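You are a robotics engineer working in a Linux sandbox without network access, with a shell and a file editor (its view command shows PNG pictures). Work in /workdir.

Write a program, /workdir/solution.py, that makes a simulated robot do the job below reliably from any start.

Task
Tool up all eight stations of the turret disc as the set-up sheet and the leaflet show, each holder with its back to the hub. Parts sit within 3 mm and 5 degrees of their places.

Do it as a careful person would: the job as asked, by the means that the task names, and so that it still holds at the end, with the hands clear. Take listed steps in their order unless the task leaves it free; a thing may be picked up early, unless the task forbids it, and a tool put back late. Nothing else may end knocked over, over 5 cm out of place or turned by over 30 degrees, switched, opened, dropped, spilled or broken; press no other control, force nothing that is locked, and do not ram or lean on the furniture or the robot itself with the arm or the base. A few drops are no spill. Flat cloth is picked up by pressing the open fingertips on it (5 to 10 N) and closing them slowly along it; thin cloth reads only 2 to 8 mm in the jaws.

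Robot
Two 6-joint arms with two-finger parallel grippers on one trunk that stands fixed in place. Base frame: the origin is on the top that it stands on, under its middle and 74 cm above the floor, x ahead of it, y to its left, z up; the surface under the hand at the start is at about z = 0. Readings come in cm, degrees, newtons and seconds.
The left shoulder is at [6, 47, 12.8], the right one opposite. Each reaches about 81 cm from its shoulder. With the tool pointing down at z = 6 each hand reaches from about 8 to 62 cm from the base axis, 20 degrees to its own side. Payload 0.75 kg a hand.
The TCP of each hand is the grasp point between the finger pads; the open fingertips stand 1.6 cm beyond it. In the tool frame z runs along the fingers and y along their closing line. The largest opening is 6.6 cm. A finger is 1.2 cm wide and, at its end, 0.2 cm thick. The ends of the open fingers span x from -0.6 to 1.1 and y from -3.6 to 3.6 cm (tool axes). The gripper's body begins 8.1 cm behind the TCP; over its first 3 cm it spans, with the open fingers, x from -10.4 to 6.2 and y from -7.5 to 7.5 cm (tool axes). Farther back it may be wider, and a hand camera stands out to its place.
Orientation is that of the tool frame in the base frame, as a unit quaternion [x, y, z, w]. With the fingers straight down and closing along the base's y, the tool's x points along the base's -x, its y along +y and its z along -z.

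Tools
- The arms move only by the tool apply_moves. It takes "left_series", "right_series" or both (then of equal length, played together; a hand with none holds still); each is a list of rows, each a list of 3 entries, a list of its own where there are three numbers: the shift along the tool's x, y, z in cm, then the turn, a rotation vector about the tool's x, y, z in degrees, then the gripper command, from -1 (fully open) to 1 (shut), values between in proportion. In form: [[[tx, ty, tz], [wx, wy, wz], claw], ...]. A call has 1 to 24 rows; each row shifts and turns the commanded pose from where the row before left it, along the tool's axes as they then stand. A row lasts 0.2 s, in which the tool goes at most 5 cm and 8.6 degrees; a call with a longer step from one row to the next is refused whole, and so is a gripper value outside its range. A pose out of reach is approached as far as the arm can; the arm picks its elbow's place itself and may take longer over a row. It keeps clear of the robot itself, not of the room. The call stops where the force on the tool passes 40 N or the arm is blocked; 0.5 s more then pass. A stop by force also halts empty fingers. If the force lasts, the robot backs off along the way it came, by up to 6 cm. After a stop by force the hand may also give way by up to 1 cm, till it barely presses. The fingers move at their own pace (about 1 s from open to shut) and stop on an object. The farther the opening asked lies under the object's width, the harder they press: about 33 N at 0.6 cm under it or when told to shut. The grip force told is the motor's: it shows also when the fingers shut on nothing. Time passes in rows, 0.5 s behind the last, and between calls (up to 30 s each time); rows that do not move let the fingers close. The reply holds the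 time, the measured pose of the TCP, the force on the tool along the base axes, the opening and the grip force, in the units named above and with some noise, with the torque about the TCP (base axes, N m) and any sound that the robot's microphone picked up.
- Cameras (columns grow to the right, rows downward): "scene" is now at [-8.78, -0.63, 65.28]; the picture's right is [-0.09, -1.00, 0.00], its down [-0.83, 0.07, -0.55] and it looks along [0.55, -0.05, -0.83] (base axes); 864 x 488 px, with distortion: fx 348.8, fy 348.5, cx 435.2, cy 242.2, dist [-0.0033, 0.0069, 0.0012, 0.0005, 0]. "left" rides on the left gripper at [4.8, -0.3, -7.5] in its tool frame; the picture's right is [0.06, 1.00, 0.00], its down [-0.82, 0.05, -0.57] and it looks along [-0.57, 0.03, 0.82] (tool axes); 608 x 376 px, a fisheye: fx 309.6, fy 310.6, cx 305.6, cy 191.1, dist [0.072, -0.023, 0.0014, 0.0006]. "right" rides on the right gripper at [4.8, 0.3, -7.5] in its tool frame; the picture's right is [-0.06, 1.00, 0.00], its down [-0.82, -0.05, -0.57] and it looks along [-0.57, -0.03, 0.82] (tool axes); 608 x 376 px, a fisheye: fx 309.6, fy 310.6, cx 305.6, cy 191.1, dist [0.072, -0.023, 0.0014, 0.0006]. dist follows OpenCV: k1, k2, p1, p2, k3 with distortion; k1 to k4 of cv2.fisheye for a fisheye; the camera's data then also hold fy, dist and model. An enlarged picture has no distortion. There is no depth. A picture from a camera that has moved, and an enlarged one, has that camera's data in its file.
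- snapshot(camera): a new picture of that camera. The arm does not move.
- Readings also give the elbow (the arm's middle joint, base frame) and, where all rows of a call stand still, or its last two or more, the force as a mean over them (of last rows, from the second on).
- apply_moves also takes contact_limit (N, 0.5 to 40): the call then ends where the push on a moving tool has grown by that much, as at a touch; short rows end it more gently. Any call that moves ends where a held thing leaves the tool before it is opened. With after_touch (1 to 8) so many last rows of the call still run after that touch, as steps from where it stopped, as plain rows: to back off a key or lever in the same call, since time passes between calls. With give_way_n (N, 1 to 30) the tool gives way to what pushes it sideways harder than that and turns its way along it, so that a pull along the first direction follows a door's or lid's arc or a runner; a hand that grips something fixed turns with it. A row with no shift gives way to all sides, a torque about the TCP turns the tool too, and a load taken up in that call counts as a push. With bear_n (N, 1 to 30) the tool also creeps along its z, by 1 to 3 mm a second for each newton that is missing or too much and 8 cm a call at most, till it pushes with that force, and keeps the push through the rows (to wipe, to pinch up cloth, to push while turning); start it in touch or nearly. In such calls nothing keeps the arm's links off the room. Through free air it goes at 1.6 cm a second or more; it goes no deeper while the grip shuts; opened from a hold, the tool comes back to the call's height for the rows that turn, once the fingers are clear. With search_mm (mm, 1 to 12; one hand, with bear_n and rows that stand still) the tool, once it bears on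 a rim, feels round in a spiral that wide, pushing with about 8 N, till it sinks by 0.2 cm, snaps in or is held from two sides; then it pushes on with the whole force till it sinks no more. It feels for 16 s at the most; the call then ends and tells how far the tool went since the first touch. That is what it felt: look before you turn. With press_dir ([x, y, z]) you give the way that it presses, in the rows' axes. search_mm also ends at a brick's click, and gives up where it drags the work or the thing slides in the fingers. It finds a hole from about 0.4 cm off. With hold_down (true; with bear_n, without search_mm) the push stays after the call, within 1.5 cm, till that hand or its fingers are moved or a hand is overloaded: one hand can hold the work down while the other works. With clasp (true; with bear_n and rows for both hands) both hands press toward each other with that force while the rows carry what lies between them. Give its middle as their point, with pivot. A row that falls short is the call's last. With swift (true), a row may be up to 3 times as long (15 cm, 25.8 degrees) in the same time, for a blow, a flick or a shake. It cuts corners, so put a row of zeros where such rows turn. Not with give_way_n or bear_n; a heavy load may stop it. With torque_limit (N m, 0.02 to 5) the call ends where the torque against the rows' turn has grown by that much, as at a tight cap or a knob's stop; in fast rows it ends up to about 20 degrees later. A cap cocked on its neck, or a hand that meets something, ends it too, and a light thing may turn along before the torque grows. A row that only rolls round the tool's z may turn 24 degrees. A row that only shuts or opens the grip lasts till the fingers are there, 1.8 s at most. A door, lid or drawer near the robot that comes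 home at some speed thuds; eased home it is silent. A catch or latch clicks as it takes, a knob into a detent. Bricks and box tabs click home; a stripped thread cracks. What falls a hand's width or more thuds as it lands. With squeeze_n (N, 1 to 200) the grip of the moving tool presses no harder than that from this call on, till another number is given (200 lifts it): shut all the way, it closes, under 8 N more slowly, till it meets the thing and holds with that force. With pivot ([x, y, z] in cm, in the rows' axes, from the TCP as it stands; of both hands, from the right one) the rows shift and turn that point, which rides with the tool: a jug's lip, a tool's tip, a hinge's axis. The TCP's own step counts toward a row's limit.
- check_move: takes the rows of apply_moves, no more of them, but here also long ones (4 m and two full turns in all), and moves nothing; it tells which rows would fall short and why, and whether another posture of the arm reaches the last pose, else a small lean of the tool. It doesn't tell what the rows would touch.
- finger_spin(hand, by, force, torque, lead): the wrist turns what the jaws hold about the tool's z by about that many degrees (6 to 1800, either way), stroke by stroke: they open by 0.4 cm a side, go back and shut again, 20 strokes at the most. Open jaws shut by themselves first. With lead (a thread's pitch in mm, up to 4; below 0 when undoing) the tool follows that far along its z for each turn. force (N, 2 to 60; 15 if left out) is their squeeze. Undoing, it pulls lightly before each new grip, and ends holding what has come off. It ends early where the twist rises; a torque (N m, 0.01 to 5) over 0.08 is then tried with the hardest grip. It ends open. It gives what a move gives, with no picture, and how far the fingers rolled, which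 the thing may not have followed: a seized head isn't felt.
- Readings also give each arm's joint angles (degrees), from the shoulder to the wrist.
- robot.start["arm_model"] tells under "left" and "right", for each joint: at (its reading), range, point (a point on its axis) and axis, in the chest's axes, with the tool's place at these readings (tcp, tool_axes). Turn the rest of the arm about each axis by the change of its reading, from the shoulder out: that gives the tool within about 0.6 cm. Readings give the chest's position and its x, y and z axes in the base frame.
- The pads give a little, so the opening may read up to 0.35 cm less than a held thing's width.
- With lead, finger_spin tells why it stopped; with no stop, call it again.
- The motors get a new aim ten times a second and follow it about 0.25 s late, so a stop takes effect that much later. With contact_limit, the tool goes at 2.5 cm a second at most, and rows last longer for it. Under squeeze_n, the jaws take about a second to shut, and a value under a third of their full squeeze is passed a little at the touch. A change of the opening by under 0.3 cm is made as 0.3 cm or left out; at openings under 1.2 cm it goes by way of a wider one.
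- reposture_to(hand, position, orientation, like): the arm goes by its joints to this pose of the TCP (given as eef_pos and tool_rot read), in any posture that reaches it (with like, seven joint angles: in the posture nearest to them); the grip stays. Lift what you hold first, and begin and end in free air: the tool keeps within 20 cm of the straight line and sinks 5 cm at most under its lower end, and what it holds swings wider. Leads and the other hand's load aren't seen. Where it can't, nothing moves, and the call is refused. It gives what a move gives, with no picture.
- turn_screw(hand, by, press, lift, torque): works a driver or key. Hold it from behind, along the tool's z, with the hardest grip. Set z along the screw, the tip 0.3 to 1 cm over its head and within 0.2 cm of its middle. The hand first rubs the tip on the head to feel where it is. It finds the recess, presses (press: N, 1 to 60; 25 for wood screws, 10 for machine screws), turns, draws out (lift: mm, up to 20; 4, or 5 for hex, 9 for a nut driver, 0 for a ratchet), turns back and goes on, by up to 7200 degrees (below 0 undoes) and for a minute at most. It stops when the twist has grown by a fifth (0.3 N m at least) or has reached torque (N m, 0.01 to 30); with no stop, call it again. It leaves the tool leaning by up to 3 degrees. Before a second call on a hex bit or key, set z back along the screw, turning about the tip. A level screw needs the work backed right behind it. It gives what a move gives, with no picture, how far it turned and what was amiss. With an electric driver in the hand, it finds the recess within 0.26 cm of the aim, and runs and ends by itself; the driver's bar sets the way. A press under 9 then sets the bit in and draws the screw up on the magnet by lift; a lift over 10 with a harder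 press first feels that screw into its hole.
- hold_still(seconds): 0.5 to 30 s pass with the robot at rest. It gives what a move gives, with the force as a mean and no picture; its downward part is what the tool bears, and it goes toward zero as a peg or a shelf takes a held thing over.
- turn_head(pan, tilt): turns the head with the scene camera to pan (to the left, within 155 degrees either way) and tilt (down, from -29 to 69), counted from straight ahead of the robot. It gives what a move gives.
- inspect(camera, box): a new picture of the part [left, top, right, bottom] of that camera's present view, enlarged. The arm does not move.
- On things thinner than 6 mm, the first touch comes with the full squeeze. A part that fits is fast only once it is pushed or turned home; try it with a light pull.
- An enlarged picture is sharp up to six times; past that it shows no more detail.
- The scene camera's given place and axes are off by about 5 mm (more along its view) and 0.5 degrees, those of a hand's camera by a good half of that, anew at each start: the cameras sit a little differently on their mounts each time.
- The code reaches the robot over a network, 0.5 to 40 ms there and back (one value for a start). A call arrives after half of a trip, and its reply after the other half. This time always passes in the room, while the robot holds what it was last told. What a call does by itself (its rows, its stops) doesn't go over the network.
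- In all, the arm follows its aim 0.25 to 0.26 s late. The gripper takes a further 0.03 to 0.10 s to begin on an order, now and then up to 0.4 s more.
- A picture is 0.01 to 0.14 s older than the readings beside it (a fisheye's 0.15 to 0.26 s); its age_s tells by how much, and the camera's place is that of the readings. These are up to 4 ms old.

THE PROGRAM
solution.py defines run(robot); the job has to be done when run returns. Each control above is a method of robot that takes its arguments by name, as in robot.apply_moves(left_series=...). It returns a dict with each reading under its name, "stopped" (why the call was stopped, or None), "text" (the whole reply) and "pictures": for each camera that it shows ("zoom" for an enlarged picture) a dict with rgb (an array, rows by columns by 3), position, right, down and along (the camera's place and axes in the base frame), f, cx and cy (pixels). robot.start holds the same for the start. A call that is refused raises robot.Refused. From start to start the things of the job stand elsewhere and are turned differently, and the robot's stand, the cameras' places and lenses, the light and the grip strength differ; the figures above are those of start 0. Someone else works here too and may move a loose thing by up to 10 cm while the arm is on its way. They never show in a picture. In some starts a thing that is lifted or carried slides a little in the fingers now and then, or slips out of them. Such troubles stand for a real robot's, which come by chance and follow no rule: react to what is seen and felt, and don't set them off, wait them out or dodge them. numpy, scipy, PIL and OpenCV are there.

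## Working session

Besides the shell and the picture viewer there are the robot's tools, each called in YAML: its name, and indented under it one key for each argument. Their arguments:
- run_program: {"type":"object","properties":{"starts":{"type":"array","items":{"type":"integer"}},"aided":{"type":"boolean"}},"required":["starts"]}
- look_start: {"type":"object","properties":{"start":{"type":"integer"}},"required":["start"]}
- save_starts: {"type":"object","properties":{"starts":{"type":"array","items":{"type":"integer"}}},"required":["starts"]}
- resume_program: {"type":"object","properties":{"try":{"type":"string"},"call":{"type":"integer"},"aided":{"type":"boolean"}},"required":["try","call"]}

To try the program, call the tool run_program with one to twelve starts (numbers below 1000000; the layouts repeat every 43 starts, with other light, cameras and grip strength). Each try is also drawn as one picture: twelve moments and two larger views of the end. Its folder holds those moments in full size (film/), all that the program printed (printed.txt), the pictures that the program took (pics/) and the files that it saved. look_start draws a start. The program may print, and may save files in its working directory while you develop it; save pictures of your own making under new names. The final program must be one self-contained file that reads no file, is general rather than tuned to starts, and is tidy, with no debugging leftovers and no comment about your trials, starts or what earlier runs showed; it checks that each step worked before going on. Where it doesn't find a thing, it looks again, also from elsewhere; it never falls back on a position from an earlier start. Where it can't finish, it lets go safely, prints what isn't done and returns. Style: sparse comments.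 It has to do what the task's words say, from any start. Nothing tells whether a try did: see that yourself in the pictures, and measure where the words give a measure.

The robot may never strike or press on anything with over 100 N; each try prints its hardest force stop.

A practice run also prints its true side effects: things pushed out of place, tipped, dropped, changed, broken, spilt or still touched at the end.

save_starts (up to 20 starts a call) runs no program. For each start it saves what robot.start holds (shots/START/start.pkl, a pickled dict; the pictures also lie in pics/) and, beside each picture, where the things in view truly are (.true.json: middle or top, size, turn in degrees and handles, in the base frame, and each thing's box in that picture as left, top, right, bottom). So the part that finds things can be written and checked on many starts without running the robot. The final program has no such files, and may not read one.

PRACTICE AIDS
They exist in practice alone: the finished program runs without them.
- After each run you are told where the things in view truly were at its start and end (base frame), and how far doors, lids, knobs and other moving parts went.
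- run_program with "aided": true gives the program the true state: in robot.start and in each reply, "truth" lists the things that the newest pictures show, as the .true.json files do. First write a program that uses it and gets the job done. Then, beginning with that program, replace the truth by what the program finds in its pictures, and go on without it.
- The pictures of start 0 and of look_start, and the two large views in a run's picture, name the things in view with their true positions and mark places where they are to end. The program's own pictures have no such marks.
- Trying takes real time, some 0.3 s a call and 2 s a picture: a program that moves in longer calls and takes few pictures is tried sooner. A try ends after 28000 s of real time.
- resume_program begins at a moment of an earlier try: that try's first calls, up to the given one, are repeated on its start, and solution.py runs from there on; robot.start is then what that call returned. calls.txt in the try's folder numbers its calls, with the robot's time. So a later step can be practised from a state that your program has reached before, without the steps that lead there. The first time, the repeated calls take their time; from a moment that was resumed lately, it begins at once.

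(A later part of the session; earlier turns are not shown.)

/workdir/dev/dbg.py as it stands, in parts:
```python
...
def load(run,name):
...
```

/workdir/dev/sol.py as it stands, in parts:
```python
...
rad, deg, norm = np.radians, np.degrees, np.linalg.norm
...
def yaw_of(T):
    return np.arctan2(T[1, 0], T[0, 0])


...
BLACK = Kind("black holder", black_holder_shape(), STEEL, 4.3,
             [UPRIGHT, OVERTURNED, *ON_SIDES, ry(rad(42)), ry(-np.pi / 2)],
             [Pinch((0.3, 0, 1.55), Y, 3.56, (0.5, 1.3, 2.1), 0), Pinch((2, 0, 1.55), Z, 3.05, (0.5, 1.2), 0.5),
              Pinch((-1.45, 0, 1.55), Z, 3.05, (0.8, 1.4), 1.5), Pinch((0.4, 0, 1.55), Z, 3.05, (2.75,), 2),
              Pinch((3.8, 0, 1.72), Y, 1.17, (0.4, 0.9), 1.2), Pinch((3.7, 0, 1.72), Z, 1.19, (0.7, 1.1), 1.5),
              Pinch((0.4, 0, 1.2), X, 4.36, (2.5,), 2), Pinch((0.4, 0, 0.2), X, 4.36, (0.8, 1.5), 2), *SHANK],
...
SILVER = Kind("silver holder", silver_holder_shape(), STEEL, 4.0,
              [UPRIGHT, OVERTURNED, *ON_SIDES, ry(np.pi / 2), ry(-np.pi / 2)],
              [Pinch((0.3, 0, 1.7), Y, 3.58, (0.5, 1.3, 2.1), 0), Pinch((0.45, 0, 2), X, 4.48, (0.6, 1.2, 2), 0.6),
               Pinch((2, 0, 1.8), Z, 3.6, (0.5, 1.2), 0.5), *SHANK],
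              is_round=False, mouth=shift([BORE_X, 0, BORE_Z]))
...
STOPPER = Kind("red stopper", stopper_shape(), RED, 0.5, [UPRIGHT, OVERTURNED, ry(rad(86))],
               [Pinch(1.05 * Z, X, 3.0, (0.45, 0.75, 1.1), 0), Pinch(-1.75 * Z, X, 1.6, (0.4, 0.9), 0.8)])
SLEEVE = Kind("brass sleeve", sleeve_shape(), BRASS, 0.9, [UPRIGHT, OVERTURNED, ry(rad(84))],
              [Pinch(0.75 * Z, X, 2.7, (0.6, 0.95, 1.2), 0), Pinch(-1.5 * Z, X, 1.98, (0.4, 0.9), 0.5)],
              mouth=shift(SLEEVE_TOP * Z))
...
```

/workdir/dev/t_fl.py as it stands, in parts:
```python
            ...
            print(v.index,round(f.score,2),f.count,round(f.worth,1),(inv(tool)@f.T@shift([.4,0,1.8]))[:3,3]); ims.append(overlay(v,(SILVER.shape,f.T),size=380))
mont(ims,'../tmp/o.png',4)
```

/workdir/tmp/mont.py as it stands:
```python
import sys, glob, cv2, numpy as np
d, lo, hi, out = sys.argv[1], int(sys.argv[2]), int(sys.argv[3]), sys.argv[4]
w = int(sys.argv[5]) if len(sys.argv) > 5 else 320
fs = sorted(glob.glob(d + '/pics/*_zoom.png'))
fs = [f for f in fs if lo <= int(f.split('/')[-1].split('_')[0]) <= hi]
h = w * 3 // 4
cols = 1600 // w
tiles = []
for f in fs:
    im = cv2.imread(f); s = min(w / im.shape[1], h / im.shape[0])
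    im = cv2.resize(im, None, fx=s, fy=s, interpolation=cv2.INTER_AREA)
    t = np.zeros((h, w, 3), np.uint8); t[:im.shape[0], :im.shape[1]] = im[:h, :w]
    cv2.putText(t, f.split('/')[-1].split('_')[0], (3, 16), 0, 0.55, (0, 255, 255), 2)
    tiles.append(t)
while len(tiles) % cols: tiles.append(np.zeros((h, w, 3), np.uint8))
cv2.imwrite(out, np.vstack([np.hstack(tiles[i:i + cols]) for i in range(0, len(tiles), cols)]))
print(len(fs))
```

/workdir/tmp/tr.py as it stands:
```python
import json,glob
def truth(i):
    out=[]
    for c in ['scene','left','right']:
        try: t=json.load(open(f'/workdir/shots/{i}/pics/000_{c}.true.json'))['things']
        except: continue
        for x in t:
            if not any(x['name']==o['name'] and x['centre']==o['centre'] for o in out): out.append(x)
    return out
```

```bash
cd /workdir; tmp/lg 040_start311 'INJECT\|TROUBLE\|found\|see loose\|PLAN\|  seat\|in hole\|push' 200 | grep -v "on purpose" | awk '/INJECT/{f=1} f' | cut -c1-160 | grep -v "BLK\|stopper" | head -64
```

```text
[277 c168 p43] see loose 0.73 156 32.3 d[0.1 -0.08 -0.01][-0.1 -0.1 0.3] true black [19.4, 28.8, 1.8] y-140.0 t90
[346 c225 p49] push (0, 0) -0.03
[346 c227 p51] in hole 0.05 0.2
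[353 c233 p52] seat 0.77 138 d[-0.01 -0.01 -0.05][0.1 -0.2 -0.1] true black [25.6, 0.0, 7.0] y180.0 t0
[372 c240 p53] see loose 0.75 163 32.8 d[-0.05 -0.08 0.02][-3. 0.4 -2.] true black [51.7, 29.0, 1.8] y104.0 t90
[452 c298 p59] push (0, 0) -0.06
[452 c300 p61] in hole 0.06 0.4
[458 c306 p62] seat 0.79 150 d[0.02 0. -0.1][-0.4 0.5 -0.1] true black [45.0, 8.0, 7.0] y45.0 t0
[477 c313 p63] see loose 0.59 178 28.5 d[0.03 -0.08 -0.16][-1.5 1.3 0.2] true black [40.6, 16.0, 1.8] y-9.0 t90
[525 c348 p69] see loose 0.78 123 24.9 d[0.11 -0.07 0.03][-0.3 0.5 -1.] true black [18.5, 21.1, 3.0] y113.0 t180
[588 c401 p75] push (0, 0) -0.09
[588 c403 p77] in hole 0.1 0.4
[594 c409 p78] seat 0.77 144 d[0.01 0.01 -0.08][-0.2 0. 0.4] true black [45.1, -8.0, 7.0] y-45.0 t0
[594 c409 p78] PLAN SLV 8 at [50.7 15. 3.4], ln 0, yaw 70 cost 1.2 left w3.6 lean15 c0.7
[621 c415 p79] see loose 0.76 140 24.7 d[0.05 -0.05 -0.13][0.4 -0. -0.2] true silve [50.7, 13.9, 3.3] y68.0 t0
[639 c432 p80] PLAN SLV 8 at [50.7 14.7 8.3], ln 1, yaw 70 cost 0.9 left
[641 c434 p80] INJECT SLV [48.3 16. 13.]
[666 c463 p88] found SLV 46 at [50.8 14.8 3.3], ln 0, yaw 70
[666 c463 p88] PLAN SLV 8 at [50.8 14.8 3.3], ln 0, yaw 70 cost 1.3 left w3.6 lean15 c0.8
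[700 c467 p89] see loose 0.76 138 24.9 d[0.06 -0.02 -0.07][0.3 -0.2 0.] true silve [50.7, 13.8, 3.3] y69.0 t0
[716 c483 p90] PLAN SLV 8 at [50.8 14.7 7.6], ln 1, yaw 70 cost 1.1 left
[721 c485 p90] INJECT SLV [41.5 13.6 15.6]
[806 c572 p116] PLAN SLV 8 at [34.7 34.8 4.1], ln 0, yaw -89 cost 0.8 left w3.6 lean0 c0.6
[845 c578 p117] see loose 0.66 179 29.9 d[0.09 -0.01 -0.12][-0.6 -0.1 0.4] true silve [35.0, 34.1, 3.9] y-90.0 t0
[861 c593 p118] PLAN SLV 8 at [34.8 34.8 7.7], ln 0, yaw -89 cost 0.1 left
[876 c606 p120] push (0, 0) -0.12
[876 c608 p122] in hole 0.06 0.4
[882 c614 p123] seat 0.63 163 d[-0.02 -0. -0.09][0.2 -0. 0.3] true silve [30.0, 7.0, 7.3] y135.0 t0
[952 c672 p141] found SLV 12 at [30.3 7.5 10.2], ln 177, yaw -44
[952 c672 p141] PLAN SLV 2 at [17.5 36.8 2.2], ln 90, yaw -162 cost 5.8 left w3.6 lean0 c0.1 > right w4.5 lean44 c0.4
[982 c678 p142] see loose 0.54 132 18.4 d[0.05 -0.15 -0.12][0.2 -0.2 0.] true silve [17.8, 36.4, 2.2] y48.0 t90
[992 c687 p143] PLAN SLV 2 at [17.5 36.7 6.7], ln 90, yaw 91 cost 5.7 left > right w4.5 lean44 c0.4
[994 c689 p143] INJECT SLV [17.5 30.4 8.6]
[1006 c706 p147] found SLV 32 at [17.5 36.9 2.1], ln 90, yaw 73
[1006 c706 p147] PLAN SLV 2 at [17.5 36.9 2.1], ln 90, yaw 73 cost 5.8 left w3.6 lean0 c0.1 > right w4.5 lean44 c0.4
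[1030 c710 p148] see loose 0.56 134 19.2 d[0.04 -0.14 -0.02][-0.1 0.1 0.] true silve [17.7, 36.4, 2.2] y-19.0 t90
[1040 c719 p149] PLAN SLV 2 at [17.5 36.7 6.6], ln 90, yaw -137 cost 5.7 left > right w4.5 lean44 c0.4
[1042 c721 p149] TROUBLE the left arm stopped: stopped in row 8 (left hand): the held thing left the tool; the commanded pose is now the measured one 
[1057 c740 p154] found SLV 20 at [15. 2.1 1.7], ln 90, yaw -4
[1057 c740 p154] PLAN SLV 2 at [30.3 7.5 10.2], ln 177, yaw -44 cost 6.8 left w3.6 lean3 c2.3 > right w4.5 lean90 c0.4
[1081 c744 p155] see loose 0.5 107 7.1 d[-0.13 -0.05 -0.][-1.1 -1.1 0.1] true silve [30.0, 7.0, 7.3] y135.0 t0
[1091 c753 p156] PLAN SLV 2 at [30.2 7.4 11.7], ln 2, yaw -44 cost 10.7 left > right w3.6 lean90 c0.4
[1127 c779 p159] PLAN SLV 2 at [16. -6.7 17.6], ln 84, yaw -6 cost 5.3 right > left w4.5 lean62 c0.3
[1158 c803 p161] TROUBLE the SLV had to be laid down 
[1170 c818 p165] found SLV 33 at [16.3 -29.2 3.2], ln 180, yaw -46
[1170 c818 p165] PLAN SLV 5 at [16.3 -29.2 3.2], ln 180, yaw -46 cost 6.3 right w3.6 lean0 c0.1 > left w4.5 lean88 c0.1
[1188 c822 p166] see loose 0.63 136 20.9 d[0.07 0.13 0.09][-0.4 -0.4 -0.2] true silve [15.5, -29.5, 3.3] y-47.0 t180
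[1199 c832 p167] PLAN SLV 5 at [16.4 -29.1 7.7], ln 179, yaw -46 cost 6.2 right > left w4.5 lean88 c0.1
[1236 c859 p170] PLAN SLV 5 at [16.2 2.1 13.7], ln 120, yaw 170 cost 1.2 left
[1264 c884 p172] push (0, 0) -0.09
[1264 c886 p174] in hole 0.11 0.4
[1270 c892 p175] seat 0.74 150 d[-0.02 0. -0.1][0.1 -0.2 -0.3] true silve [46.8, 0.0, 7.3] y0.0 t0
[1270 c892 p175] PLAN SLV 2 at [15. 2.1 1.7], ln 90, yaw -4 cost 8.4 right w3.6 lean30 c2.8 > left w4.5 lean71 c0.1
[1284 c898 p176] see loose 0.66 136 19.4 d[0.01 0.22 -0.49][31.8 -176.7 0.5] true silve [14.8, 2.0, 2.2] y-97.0 t90
[1284 c898 p176] PLAN SLV 2 at [15. 2.4 2.], ln 90, yaw 164 cost 5.3 left w3.6 lean15 c1.4 > right w3.6 lean67 c0.4
[1298 c905 p177] see loose 0.56 156 17.7 d[0.06 -0.05 0.14][0.1 0. 0.4] true silve [14.8, 2.0, 2.2] y-97.0 t90
[1307 c914 p178] PLAN SLV 2 at [15.1 2.4 6.5], ln 89, yaw -128 cost 3.9 left > right w3.6 lean66 c0.4
[1342 c941 p181] PLAN SLV 2 at [16.8 4.6 15.], ln 56, yaw 50 cost 0.9 right
[1365 c961 p183] push (0, 0) -0.11
[1365 c963 p185] in hole 0.13 0.3
[1371 c969 p186] seat 0.66 137 d[0.03 0. -0.08][0. 0.1 -0.6] true silve [30.1, -6.9, 7.3] y-135.0 t0
[1378 c973 p187] see loose 0.63 93 14.8 d[-0.04 0.11 -0.09][-0.1 -0.4 0.] true red s [21.0, -15.2, 2.4] y61.0 t0
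[1411 c1005 p190] push (0, 0) -0.06
[1411 c1007 p192] in hole 0.07 0.4
```

```bash
cd /workdir; tmp/lg 040_start312 'INJECT\|TROUBLE\|found\|see loose\|PLAN\|  grip' 200 | grep -v "on purpose" | awk '/INJECT/{f=1} f' | cut -c1-160 | tail -38; ls runs/040_start303 | head -20
```

```text
[895 c634 p110] PLAN SLV 5 at [36.2 14.4 5.8], ln 90, yaw 109 cost 5.5 left w3.6 lean45 c0.5 > right w4.5 lean45 c0.4
[933 c639 p111] see loose 0.68 135 14.7 d[-0.03 0.02 -0.02][0.1 -0. -0.1] true silve [36.1, 14.4, 5.8] y-90.0 t90
[940 c646 p111] grip 3.58 3.58 [-0.09 0.04 0.12] [0.17 -0.14 -0.23] d[-0.08 0.02 -0.17][0.1 0.1 0.3] [-2.8 1.9 3.7 0.1 -0.31 0.12]
[942 c648 p112] PLAN SLV 5 at [36.1 14.3 10.2], ln 90, yaw -131 cost 5.0 left > right w4.5 lean45 c0.4
[962 c664 p114] grip 4.48 4.38 [-0.07 0.11 0.08] [-0.3 -0.11 -0.16] d[-0.15 0.05 -0.09][-0. 0.2 0.4] [-0.3 0.4 1.9 0.38 -0.05 -0.17]
[977 c674 p115] PLAN SLV 5 at [15.5 2.2 17.6], ln 59, yaw -137 cost 0.8 right
[1005 c699 p120] PLAN SLV 2 at [49.6 9. 3.4], ln 0, yaw 39 cost 11.2 left w4.5 lean30 c0.9 PARK
[1024 c705 p121] see loose 0.77 139 24.6 d[0.09 0. -0.21][-0.7 -0.6 -0.1] true silve [49.5, 9.0, 3.3] y39.0 t0
[1032 c712 p121] grip 4.48 4.38 [0.03 -0.01 0.07] [-0.05 0.3 -0.13] d[0.14 -0.16 0.04][-0.7 -0.3 0.1] [-5.4 3.7 2.1 -0.01 -0.16 -0.01]
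[1043 c722 p122] PLAN SLV 2 at [49.7 9. 7.7], ln 1, yaw 39 cost 9.7 left PARK
[1051 c724 p122] INJECT SLV [42.3 9.7 11.9]
[1075 c750 p129] found SLV 14 at [54.4 -6.9 3.2], ln 180, yaw 40
[1075 c750 p129] PLAN SLV 2 at [54.4 -6.9 3.2], ln 180, yaw 40 cost 20.3 right w1.6 lean15 c10.6 > left w4.5 lean82 c1.0
[1116 c758 p130] see loose 0.48 95 13.6 d[0.08 -0.11 -0.04][0.1 -0.1 0.1] true silve [55.2, -8.1, 1.8] y40.0 t90
[1123 c765 p130] grip 1.6 0.0 [0.03 -0.01 0.01] [0.03 0.24 0.1] d[0.05 0.03 -0.06][0.1 -0.2 -0.1] [-10.6 -9.6 -0.7 -0.06 0.08 0.02]
[1129 c770 p130] TROUBLE the right hand missed the SLV 
[1131 c772 p130] PLAN SLV 2 at [54.5 -7. 3.1], ln 180, yaw 40 cost 20.3 right w1.6 lean15 c11.0 > left w4.5 lean64 c0.6
[1143 c776 p131] see loose 0.39 123 12.9 d[-0.01 -0.01 -0.01][-0.1 -0. -0.2] true silve [55.2, -8.1, 1.8] y40.0 t90
[1151 c783 p131] grip 1.6 0.0 [-0.02 0.07 0.09] [-0.16 -0.14 -0.04] d[0.05 0. -0.11][-0.2 0. 0.] [-3.8 -3. 0.2 -0.18 0.15 0.1]
[1157 c788 p131] TROUBLE the right hand missed the SLV 
[1159 c790 p131] PLAN SLV 2 at [54.5 -7. 3.1], ln 180, yaw 40 cost 20.9 right w1.6 lean15 c11.2 > left w4.5 lean72 c0.9
[1171 c794 p132] see loose 0.41 118 13.2 d[0.01 0.02 0.03][-0.2 -0.1 -0.1] true silve [55.2, -8.1, 1.8] y40.0 t90
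[1179 c801 p132] grip 1.6 0.0 [-0.06 0.08 0.04] [-0.11 -0.16 -0.06] d[0.03 -0.1 -0.1][-0.4 0.3 -0.1] [-11.3 -10.2 -1.7 0.19 -0.14 -0.01]
[1185 c806 p132] TROUBLE the right hand missed the SLV 
[1189 c809 p132] PLAN SLV 2 at [54.5 -7. 3.2], ln 180, yaw 40 cost 21.2 right w1.6 lean15 c11.9 > left w4.5 lean64 c0.6
[1201 c813 p133] see loose 0.5 109 14.6 d[0.01 -0. -0.01][-0.3 0. 0.] true silve [55.2, -8.1, 1.8] y40.0 t90
[1209 c820 p133] grip 1.6 0.0 [0.13 -0.06 0.1] [0.17 0.03 -0.35] d[0.13 0.15 -0.04][0.1 -0.2 0.4] [-5.4 -3.4 0. -0.18 0.19 0.1]
[1215 c825 p133] TROUBLE the right hand missed the SLV 
[1217 c827 p133] PLAN SLV 2 at [54.5 -7. 3.2], ln 180, yaw 40 cost 22.1 right w1.6 lean15 c12.8 > left w4.5 lean64 c0.6
[1229 c831 p134] see loose 0.49 95 14.1 d[-0.03 0.02 0.11][-0.4 0.3 -0.2] true silve [55.2, -8.1, 1.8] y40.0 t90
[1233 c835 p134] TROUBLE something is in the way of the right hand 
[1237 c838 p134] PLAN SLV 2 at [54.5 -7. 3.3], ln 179, yaw 40 cost 25.3 right w1.6 lean15 c15.9 > left w4.5 lean64 c0.6
[1250 c842 p135] see loose 0.48 99 14.2 d[0.04 -0.01 -0.01][-0.3 0.3 0.5] true silve [55.2, -8.1, 1.8] y40.0 t90
[1254 c846 p135] TROUBLE something is in the way of the right hand 
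[1258 c849 p135] PLAN SLV 2 at [54.5 -7. 3.3], ln 179, yaw 40 cost 25.3 right w1.6 lean14 c16.0 > left w4.5 lean64 c0.6
[1271 c853 p136] see loose 0.4 124 13.1 d[-0.03 0. -0.11][-0.1 0.2 -0.2] true silve [55.2, -8.1, 1.8] y40.0 t90
[1279 c860 p136] grip 1.6 0.0 [-0.01 0.04 0.1] [-0.01 -0.29 0.15] d[0.03 0.03 -0.11][0.1 0.3 -0.1] [-6.4 -3.3 0.8 -0.19 0.15 0.09]
[1284 c865 p136] TROUBLE the right hand missed the SLV 
calls.txt
film
film.png
find102.pkl
find121.pkl
find127.pkl
find146.pkl
find152.pkl
find171.pkl
find41.pkl
find55.pkl
find62.pkl
find91.pkl
log.txt
ov
pics
printed.txt
rec.pkl
setup.pkl
sol_used.py
```

```bash
cd /workdir; grep -n "def dump" -A16 dev/dbg.py; grep -n "def draw" -A16 dev/dbg.py; grep -n "def view" -A8 dev/dbg.py; grep -n "def true_near" -A10 dev/dbg.py; ls -t tmp/*.py dev/*.py | head -30 | tr '\n' ' '; ls runs/040_start306/*.pkl runs/040_start311/*.pkl runs/040_start312/*.pkl | tr '\n' ' '; sed -n '/def look(self, arm, target/,$p' src/e_cell.py | sed -n '/def table_spots/,/def set_up/p' | head -70
```

```text
51:    def dump(s,name,*obj):
52-        if not s.f: return
53-        class P(pickle.Pickler):
54-            def persistent_id(self,o):
55-                if o is s.robot: return 'robot'
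56-                if isinstance(o,np.ndarray) and o.ndim==3 and o.size>200000: return 'big'
57-                return None
58-        with open(name+'.pkl','wb') as f: P(f).dump(obj)
59-    def close(s):
60-        import resource
61-        pickle.dump(s.rec,open('rec.pkl','wb')); u=resource.getrusage(0)
62-        s('end: wall',round(time.time()-s.w0),'cpu',round(u.ru_utime+u.ru_stime),'MB',u.ru_maxrss//1024)
63-dbg=Dbg()
64-class Spy:
65-    def __init__(s,r): s._r=r; s.start=r.start; s.Refused=r.Refused
66-    def __getattr__(s,name):
67-        if name[0]=='_': raise AttributeError(name)
43:    def draw(s,label,view,*items):
44-        if not s.f: return
45-        import cv2
46-        k=400/view.size.max(); im=cv2.resize(view.rgb[:,:,::-1],None,fx=k,fy=k,interpolation=cv2.INTER_AREA)
47-        for (shape,T),c in zip(items,((0,255,0),(0,255,255),(255,0,255))):
48-            for p in view.edges(shape,T)[1]: cv2.circle(im,tuple(int(x) for x in ((p+.5)*k-.5).round()),0,c,-1)
49-        os.makedirs('ov',exist_ok=True); cv2.imwrite(f'ov/{view.index:03d}_{label}.png',im)
50-        s.rec.append(('view',label,view.index,view.arm.name,view.q,view.gap,view.T,view.f,view.centre,view.grain,[T for _,T in items]))
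51-    def dump(s,name,*obj):
52-        if not s.f: return
53-        class P(pickle.Pickler):
54-            def persistent_id(self,o):
55-                if o is s.robot: return 'robot'
56-                if isinstance(o,np.ndarray) and o.ndim==3 and o.size>200000: return 'big'
57-                return None
58-        with open(name+'.pkl','wb') as f: P(f).dump(obj)
59-    def close(s):
17:    def view(s,v,picture):
18-        v.index=s.pics; v.truth=s.truth
19-    def force(s,arm,reply): arm.force=np.r_[reply[arm.name+"_wrist_force"],reply[arm.name+"_moment"]]
20-    def describe(s,kind,T):
21-        import sol
22-        return f"at {sol.move(T, kind.shape.mid).round(1)}, leaning {np.degrees(np.arccos(T[2, 2].clip(-1,1))):.0f}, turned {np.degrees(sol.yaw_of(T)):.0f}"
23-    def true(s,*names):
24-        return [(t['centre'],t['yaw']) for t in s.things() if t['name'] in names]
25-    def things(s):
28:    def true_near(s,c):
29-        T=[t for t in s.things() if t['name'] not in('leaflet','set-up sheet')]
30-        if not T: return ''
31-        t=min(T,key=lambda t:np.linalg.norm(np.array(t['centre'])-c)); return f"true {t['name'][:5]} {t['centre']} y{t['yaw']} t{t['tilt']}"
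32-    def delta(s,A,B):
33-        import sol
34-        d=sol.untwist(sol.inv(A)@B); R=A[:3,:3]
35-        return f"d{(R@d[:3]).round(2)}{np.degrees(R@d[3:]).round(1)}"
36-    def plan(s,p):
37-        import sol
38-        def h(x):
dev/sol.py dev/exp1.py tmp/p209.py tmp/final_037.py tmp/mont.py dev/data.py dev/dbg.py tmp/e37.py tmp/unused.py dev/t_b.py tmp/e36.py dev/t_s.py dev/stands.py tmp/e35.py tmp/e34.py tmp/e6.py dev/t_x.py dev/t_way.py tmp/e5.py tmp/e4.py dev/replay.py dev/t_f.py tmp/e3.py tmp/e2.py tmp/e1.py tmp/e8.py tmp/e7.py dev/t_fl.py dev/t_plan.py dev/t_why.py runs/040_start306/find112.pkl runs/040_start306/find116.pkl runs/040_start306/find135.pkl runs/040_start306/find140.pkl runs/040_start306/find159.pkl runs/040_start306/find42.pkl runs/040_start306/find50.pkl runs/040_start306/find89.pkl runs/040_start306/find93.pkl runs/040_start306/rec.pkl runs/040_start306/setup.pkl runs/040_start311/find116.pkl runs/040_start311/find141.pkl runs/040_start311/find147.pkl runs/040_start311/find154.pkl runs/040_start311/find165.pkl runs/040_start311/find216.pkl runs/040_start311/find234.pkl runs/040_start311/find245.pkl runs/040_start311/find263.pkl runs/040_start311/find275.pkl runs/040_start311/find293.pkl runs/040_start311/find301.pkl runs/040_start311/find42.pkl runs/040_start311/find68.pkl runs/040_start311/find88.pkl runs/040_start311/find98.pkl runs/040_start311/rec.pkl runs/040_start311/setup.pkl runs/040_start312/find110.pkl runs/040_start312/find129.pkl runs/040_start312/find68.pkl runs/040_start312/find77.pkl runs/040_start312/find86.pkl runs/040_start312/rec.pkl runs/040_start312/setup.pkl     def table_spots(self):
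        """Points a little above the table and the fixtures, where a part may lie."""
        P = grid(27, 60, 3) + [29, 0, 2]
        for name, top in (("disc", HUB_TOP), ("holder rack", RACK_TOP), ("tool rack", RACK_TOP)):
            if name in self.fixed:
                P[self.fixed[name].distance(P * [1, 1, 0] + 3.2 * Z) < 0, 2] = top + 2
        for thing in self.fixed.values():
            P = P[thing.distance(P) > 0.8]
        return P

    def survey(self, arm, spots, views, most=9):
        """Adds views until each of the spots has been seen well twice."""
        def well(eyes):
            rays = spots - eyes[:, None]
            return (norm(rays, axis=2) < 44) & (unit(rays)[..., 2] < -0.55)

        def seen_in(view):
            return well(view.T[None, :3, 3])[0] & view.visible(spots, self.scene())

        times = sum((seen_in(view) * 1 for view in views), np.zeros(len(spots)))
        for _ in range(most):
            want = np.choose(times.clip(0, 2).astype(int), [3, 1, 0])
            if not want.any():
                break
            _, eyes, targets = options = self.viewpoints(arm, spots[want > 0], (27, 36), (0, 42), count=1200)
            ahead = (unit(spots - eyes[:, None]) * unit(targets - eyes)[:, None]).sum(2) > np.cos(rad(27))
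            gain = (ahead & well(eyes)) @ want
            if not len(gain) or gain.max() < 5:
                break
            try:
                view = self.go_and_look(arm, options, -2 * gain / gain.max(), 22)
            except Trouble:
                break
            views.append(view)
            times += seen_in(view)
            dbg("  survey", arm.name, gain.max(), np.bincount(times.clip(0, 2).astype(int)))
            for name in FIXTURES:
                if name in self.fixed and view.visible(move(self.fixed[name].T, [[0, 0, 8]]))[0]:
                    self.sight(view, name, 1.5)

    def set_up(self):
```

```bash
cd /workdir; cat dev/data.py; cat dev/t_f.py; sed -n 25,27p dev/dbg.py; sed -n 64,80p dev/dbg.py; python3 - <<'E'
import cv2,glob,numpy as np
sel=[('303',[93,95,97,99,103,122,128]),('306',[45,46,47,48,49,71,117]),('311',[91,92,93,94,95,96,97]),('312',[124,125,126,127,128,129,130])]
rows=[]
for s,idx in sel:
    fs=sorted(glob.glob(f'runs/040_start{s}/pics/*_zoom.png'),key=lambda f:int(f.split('/')[-1].split('_')[0]))
    r=[]
    for i in idx:
        im=cv2.imread(fs[i-1]); im=(255*(im/255.)**0.7).astype(np.uint8); k=228/max(im.shape[:2]); im=cv2.resize(im,None,fx=k,fy=k,interpolation=cv2.INTER_AREA)
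        t=np.zeros((228,228,3),np.uint8); t[:im.shape[0],:im.shape[1]]=im[:228,:228]; cv2.putText(t,f'{s} p{i}',(2,14),0,.5,(0,255,255),1); r.append(t)
    rows.append(np.hstack(r))
cv2.imwrite('tmp/o.png',np.vstack(rows))
E
```

```text
import sys,glob; sys.path.insert(0,'../tmp')
from dbg import load,dbg
from tr import truth
from mont import mont
import cv2, numpy as np, sol
from sol import *
describe=dbg.describe
RUNS=[r for r in sorted(glob.glob('../runs/01[34]_start*')) if glob.glob(r+'/setup.pkl')]
def num(r): return int(r.split('start')[1])
def stands(cell,views,sv):
    disc=cell.fixed['disc'].T
    for side,name in ((1,'leaflet'),(-1,'sheet')):
        poses=[flat(disc[0,3]+28,disc[1,3]+26*side,rad(a)) for a in range(-10,11,2)]
        use=[v for v in sv+views if v.arm.side==side]
        f=search(use,STAND,poses,grid(8,12,0.4),cell.scene(),0.15)
        cell.fixed[name]=Thing(STAND,Fit(use,STAND,f[0][1],[1,1,.1,.005,.005,.05],cell.scene(),reaches=(8,5,3)).T)
def cell_of(run,name='setup'):
    import dbg as D
    cell=D.load('../runs/'+run,name)[0]
    kinds={k.name:k for k,_ in STEPS}
    for p in cell.parts: p.kind=kinds[p.kind.name]; p.shape=p.kind.shape
    return cell
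from data import *
import dbg as D
run=sys.argv[1]
cell,views=D.load('../runs/'+run,'setup')
cell.parts=[Part(k) for k,n in STEPS for _ in n]
for m in Finder(cell,views).parts([p.kind for p in cell.parts],*cell.table_area()): print(m.kind.name,round(m.worth),describe(m.kind,m.T))
    def things(s):
        t=s.truth or []
        return t['things'] if isinstance(t,dict) else t
class Spy:
    def __init__(s,r): s._r=r; s.start=r.start; s.Refused=r.Refused
    def __getattr__(s,name):
        if name[0]=='_': raise AttributeError(name)
        def call(**kw):
            r=getattr(s._r,name)(**kw); dbg.n+=1; dbg.t=r.get('time_s',dbg.t)
            for l in r['text'].split('\n'):
                if l.strip() and not re.match(r'(left|right)[_ ](eef|tool_rot|wrist|moment|finger|grasp|joint|elbow|mean)|time_s|chest|head pan',l) and name not in('inspect','check_move'): dbg('      NOTE',name,l[:300])
            if r['pictures']: dbg.pics+=1; dbg.truth=r.get('truth')
            return r
        return call
def load(run,name):
    import cv2, sol
    class U(pickle.Unpickler):
        def persistent_load(self,i): return None
    obj=U(open(f'{run}/{name}.pkl','rb')).load(); files=sorted(glob.glob(f"{run}/pics/*zoom.png"),key=lambda f:int(f.split("/")[-1].split("_")[0]))
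    def fix(o):
```

View /workdir/tmp/o.png

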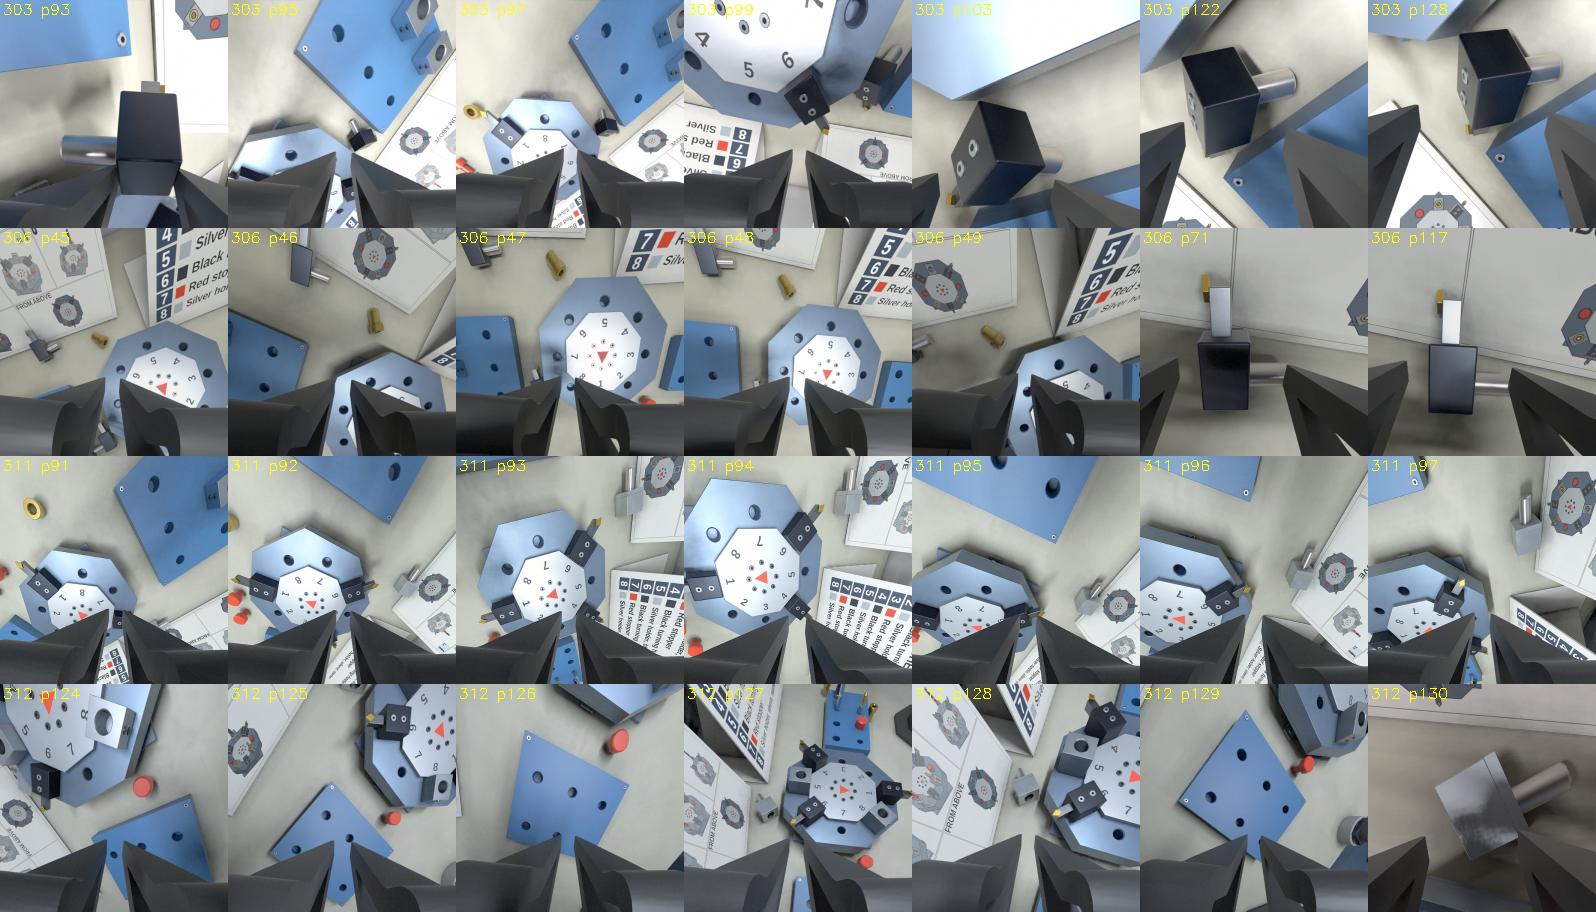

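```bash
cd /workdir/dev; cp ../tmp/mont.py ../tmp/montage.py; git -C /workdir status 2>/dev/null | head -1; grep -n "mont(" *.py | head -5; sed -n 80,95p dbg.py; sed -i 's/^from mont import mont$//' data.py; cat > t_d.py <<'E'
from data import *
import dbg as D
from scipy.spatial import ConvexHull
for run,name in (('040_start306','find50'),('040_start311','find98'),('040_start312','find129'),('040_start303','find102')):
    cell,views=D.load('../runs/'+run,name)
    print(run,len(views),{k:(t.T[:3,3].round(1),round(deg(yaw_of(t.T)),1)) for k,t in cell.fixed.items() if k in('leaflet','sheet','disc')})
    print([(t['name'],t['centre'],t['yaw'],t['size']) for t in (views[-1].truth['things'] if isinstance(views[-1].truth,dict) else views[-1].truth) if 'leaf' in t['name'] or 'sheet' in t['name']])
for kind in (BLACK,SILVER,STOPPER,SLEEVE):
    P=kind.shape.skin; h=ConvexHull(P); out=[]
    for eq,s in zip(h.equations,h.simplices):
        n=eq[:3]; foot=kind.balance-(n@kind.balance+eq[3])*n
        if (h.equations[:,:3]@foot+h.equations[:,3]).max()<0.03 and not any(n@m>0.995 for m,_ in out): out.append((n,-(n@kind.balance+eq[3])))
    if not kind.is_round:
        for n,d in out: print(kind.name,(-n).round(2),round(d,2),'tilt',round(deg(np.arccos(-n[2]))))
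E
python3 t_d.py
```

```text
geo_fix.py:48:    mont([V[i].draw(S,W) for i in [13,14,15,22,36,40,50,66,68]],'../tmp/a.png',3,0.8)
geo_fix2.py:10:mont([it[0].draw(S,it[1]) for it,i in zip(items,idx) if i in [13,14,15,22,37,66]],'../tmp/a.png',2,1)
geo_parts.py:62:    mont(ims,'../tmp/a.png',4,0.75)
show.py:17:    mont(ims,'../tmp/m.png',5)
t_col.py:33:mont([plot(lambda a:a[:,0],lambda a:a[:,1],[-1.2,2,-1.4,1],(.4,.4)),plot(lambda a:a[:,2],lambda a:a[:,1]-a[:,0]/2,[-2,1,-.2,.6],(.5,.1))],'../tmp/m2.png',2)
    def fix(o):
        if isinstance(o,sol.View):
            o.rgb=cv2.imread(files[o.index-1])[:,:,::-1].copy()
            o.__dict__.setdefault('grain',1)
            for k in [k for k,v in o.__dict__.items() if v is None and k!='truth']: del o.__dict__[k]
        elif isinstance(o,(list,tuple)):
            for x in o: fix(x)
    fix(obj); return obj
040_start306 6 {'disc': (array([37. , -0.9, -0. ]), np.float64(-0.6))}
[('leaflet', [68.7, 23.5, 13.3], -92.0, [42.0, 19.3, 26.5])]
040_start311 8 {'disc': (array([37.3,  0.7,  0. ]), np.float64(1.0))}
[('leaflet', [70.4, 24.5, 13.3], -90.0, [42.0, 19.3, 26.5])]
040_start312 7 {'disc': (array([ 37.2, -10. ,   0. ]), np.float64(0.1))}
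[('leaflet', [67.0, 7.9, 13.3], -84.0, [42.0, 19.3, 26.5])]
040_start303 9 {'disc': (array([31.8,  5. ,  0. ]), np.float64(0.6))}
[('leaflet', [55.1, 38.5, 13.3], -87.0, [42.0, 19.3, 26.5]), ('set-up sheet', [58.3, -16.8, 13.3], -90.0, [42.0, 19.3, 26.5])]
black holder [0. 1. 0.] 1.78 tilt 90
black holder [ 1. -0. -0.] 2.28 tilt 90
black holder [-0. -0. -1.] 1.68 tilt 180
black holder [-0. -1. -0.] 1.78 tilt 90
black holder [-0.67 -0.    0.74] 3.28 tilt 42
black holder [-0. -0.  1.] 4.16 tilt 0
silver holder [-0.  1. -0.] 1.79 tilt 90
silver holder [ 1. -0. -0.] 2.29 tilt 90
silver holder [-1. -0. -0.] 2.09 tilt 90
silver holder [-0. -1. -0.] 1.79 tilt 90
silver holder [-0. -0. -1.] 2.3 tilt 180
silver holder [-0.84  0.    0.53] 2.46 tilt 58
silver holder [-0.  0.  1.] 4.16 tilt 0
```

```bash
cd /workdir; sed -n '1,/def scene/p' src/e_cell.py | head -40; sed -n '/def look(self, arm, target/,/def table_spots/p' src/e_cell.py | grep -n "def " ; sed -n '/def set_up/,$p' src/e_cell.py; sed -n '/def find_stand/,/def table_spots/p' src/e_cell.py; tmp/lg 040_start305 'INJECT\|TROUBLE\|found\|see \|PLAN\|  grip\|glide' 170 | awk '/^\[5[3-9]/' | head -24
```

```text
# ---------------------------------------------------------------- the cell: moving about and finding the fixtures

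LOOK_ABOVE_CENTRE = rad(22)
ROOM = 2.0  # kept on the way between places
FIXTURES = ("disc", "holder rack", "tool rack")
# A fixture's pose as seen from an arm's camera, with the root of that measurement's weight.
Sighting = collections.namedtuple("Sighting", "arm q name seen root")


class Cell:
    def __init__(self, robot):
        self.robot, self.rng = robot, np.random.default_rng(0)
        self.arms = [Arm(robot, "left"), Arm(robot, "right")]
        self.fixed = {"post": Thing(HEAD_POST, pose())}
        self.fixed.update({arm.name: Thing(ARM_BASE, flat(*arm.shoulder[:2], 0)) for arm in self.arms})
        self.unknown = [Thing(block(12, 56, -62, 62, 0, 14), pose()), Thing(block(-2, 12, -35, 35, 0, 9), pose())]
        self.unknown += [Thing(STAND, flat(55, y, 0)) for y in (-42, 0, 42)]
        self.walls = [Thing(WALL, flat(0, y, 0)) for y in (-81, 81)]
        self.parts = [Part(kind) for kind, numbers in STEPS for _ in numbers]
        self.stacks = {number: [] for number in range(1, 9)}
        self.sightings = []

    def other(self, arm):
        return self.arms[arm is self.arms[0]]

    def scene(self, but=()):
1:    def look(self, arm, target, radius):
8:    def sight(self, view, name, span=0.0, turns=(0,), heights=(0,)):
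27:    def calibrate(self):
34:        def places(x):
38:        def misses(x):
56:    def face_station_one(self, view):
74:    def study_disc(self, arm):
105:    def find_rack(self, arm, name, shape, beside):
120:    def find_stand(self, arm, views):
128:        def rate(T):
154:    def learn_table_tone(self, arm, views):
159:    def table_spots(self):
    def set_up(self):
        """Calibrates both arms, finds the fixtures and returns views of the whole table."""
        for arm in self.arms:
            arm.sync()
            arm.jaws(1.0)
        self.park(self.arms[1])
        views = {}
        for arm, rack in zip(self.arms, (("holder rack", HOLDER_RACK, (-2, 29)), ("tool rack", TOOL_RACK, (-3, -31)))):
            self.study_disc(arm)
            self.walls = [Thing(WALL, flat(0, self.fixed["disc"].T[1, 3] + y, 0)) for y in (-91, 91)]
            views[arm], spots = [self.find_rack(arm, *rack)], self.table_spots()
            self.survey(arm, spots[spots[:, 1] * arm.side >= 0], views[arm])
            self.park(arm)
        self.calibrate()
        for arm, own in views.items():
            for view in own:
                view.place()
            self.learn_table_tone(arm, own)
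            self.find_stand(arm, list(own))
            self.park(arm)
        self.unknown = []
        return sum(views.values(), [])
    def find_stand(self, arm, views):
        """Finds the leaflet's or the sheet's stand behind the rack, by the border of its paper."""
        x, y = self.fixed["disc"].T[:2, 3] + [28, 32 * arm.side]
        poses = [flat(x, y + dy, rad(yaw)) for yaw in range(-20, 21, 2) for dy in range(-16, 17, 8)]
        offsets, things, border = grid(9, 4, 0.5), self.scene(), STAND.marks[::2, :3]
        outward = 1.5 * unit(np.cross(STAND.marks[::2, 3:6], [-26.5, 0, 9.65]))
        outward *= np.sign(((border - border.mean(0)) * outward).sum(1))[:, None]

        def rate(T):
            """The merit, the contrast and the pose of the best offset. Print has edges too, but no table beside it."""
            edges, steps, times = 0, np.zeros((len(offsets), len(border))), np.zeros(len(border))
            for view in views:
                evidence, count = view.scan(STAND, T, offsets, things)
                seen = view.visible(move(T, border), things)
                for way in (1, -1):
                    beside = move(T, border + way * outward)[seen] + offsets[:, None]
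                    steps[:, seen] += way * (view.sample(view.hues, beside) == TABLE)
                edges, times = edges + evidence - 0.15 * count, times + seen
            contrast = (steps / times.clip(1)).sum(1)
            merit = edges + 8 * contrast
            return merit.max(), contrast[merit.argmax()], shift(offsets[merit.argmax()]) @ T

        for attempt in range(3):
            for heading in ((-35, -10), (10, 35)):
                options = self.viewpoints(arm, [50, 30 * arm.side, 15], (36, 46), (45, 70), heading, 1500)
                views.append(self.go_and_look(arm, options, self.rng.uniform(0, 0.2, len(options[0])), 44))
            _, contrast, T = max(map(rate, poses), key=lambda rated: rated[0])
            fit = Fit(views, STAND, T, [1, 1, 0.1, 0.005, 0.005, 0.05], things, reaches=(8, 5, 3))
            dbg("  stand", round(fit.score, 2), fit.count, round(contrast), fit.T[:2, 3], dbg.true("leaflet", "set-up sheet"))
            if fit.score > 0.22 and contrast > 20 - 6 * attempt:
                self.fixed[arm.name + " stand"] = Thing(STAND, flat(*fit.T[:2, 3], yaw_of(fit.T)))
                return
        raise Trouble("a stand behind the racks was not found")

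    def learn_table_tone(self, arm, views):
        P = self.table_spots() * [1, 1, 0] + 0.1 * Z
        arm.table_tone = np.median(np.vstack([view.sample(view.tones(), P[view.visible(P, self.scene())])
                                              for view in views]), 0)

    def table_spots(self):
[530 c408 p79] see offered 0.29 136 d[0.43 -1.27 -1.76][-2.5 0. -0.1] true silve [16.0, 1.3, 16.6] y-9.0 t61
[530 c408 p79] PLAN SLV 2 at [17. 3.4 17.], ln 79, yaw -9 cost 3.9 left > right w3.6 lean60 c0.3
[540 c415 p80] see held 0.32 112 d[0.62 0.01 -1.32][0.3 -34.5 0.1] 92.6 true silve [16.5, -3.3, 14.7] y-1.0 t80
[540 c415 p80] see held 0.41 134 d[-0.3 -0.01 1.08][0.3 48.4 -0.1] 19.3 true silve [16.5, -3.3, 14.7] y-1.0 t80
[545 c418 p81] see held 0.39 120 d[0.39 0.01 -0.35][-0.1 -36.4 0.] 155.0 true silve [25.7, 47.8, 8.6] y0.0 t20
[545 c418 p81] see held 0.46 135 d[-0.3 -0.01 1.09][0.3 48.6 -0.1] 70.0 true silve [25.7, 47.8, 8.6] y0.0 t20
[554 c425 p81] TROUBLE the left arm stopped: stopped in row 4 (left hand): the force on the tool passed its limit at 44 N (the readings are from after the stop); the comm
[557 c429 p82] see held 0.45 117 d[0.71 -0.02 -1.3][-0.2 -39.5 0.2] 158.6 true silve [26.1, 47.8, 3.3] y1.0 t21
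[557 c429 p82] see held 0.45 117 d[0.71 -0.02 -1.31][-0.3 -39.6 0.2] 158.7 true silve [26.1, 47.8, 3.3] y1.0 t21
[559 c432 p83] see held 0.42 119 d[0.2 -0.2 -0.21][-0.2 -32.5 0.] 151.5 true silve [25.8, 47.7, 9.0] y1.0 t21
[559 c432 p83] see held 0.36 137 d[1.88 -0.02 1.91][0.4 129.3 0.4] 10.4 true silve [25.8, 47.7, 9.0] y1.0 t21
[569 c440 p83] TROUBLE the left arm stopped: stopped in row 4 (left hand): the force on the tool passed its limit at 40 N (the readings are from after the stop); the comm
[572 c444 p84] see held 0.45 117 d[0.7 -0.01 -1.29][0.1 -39.1 0.2] 158.2 true silve [26.2, 47.9, 3.3] y1.0 t21
[572 c444 p84] see held 0.45 117 d[0.7 -0.01 -1.3][0.1 -39.2 0.2] 158.3 true silve [26.2, 47.9, 3.3] y1.0 t21
[574 c447 p85] see held 0.39 118 d[0.17 0.01 -0.16][-0.1 -31.7 0.1] 150.6 true silve [25.8, 47.8, 8.9] y1.0 t21
[574 c447 p85] see held 0.45 133 d[-0.29 -0. 0.97][0.1 50.4 -0.1] 68.5 true silve [25.8, 47.8, 8.9] y1.0 t21
[588 c459 p85] TROUBLE the SLV had to be laid down 
[599 c474 p89] found SLV 22 at [24.8 54. 1.7], ln 90, yaw -45
[599 c474 p89] PLAN SLV 2 at [24.8 54. 1.7], ln 90, yaw -45 cost 5.7 left w4.5 lean15 c1.3 > right w3.6 lean45 c0.5
```

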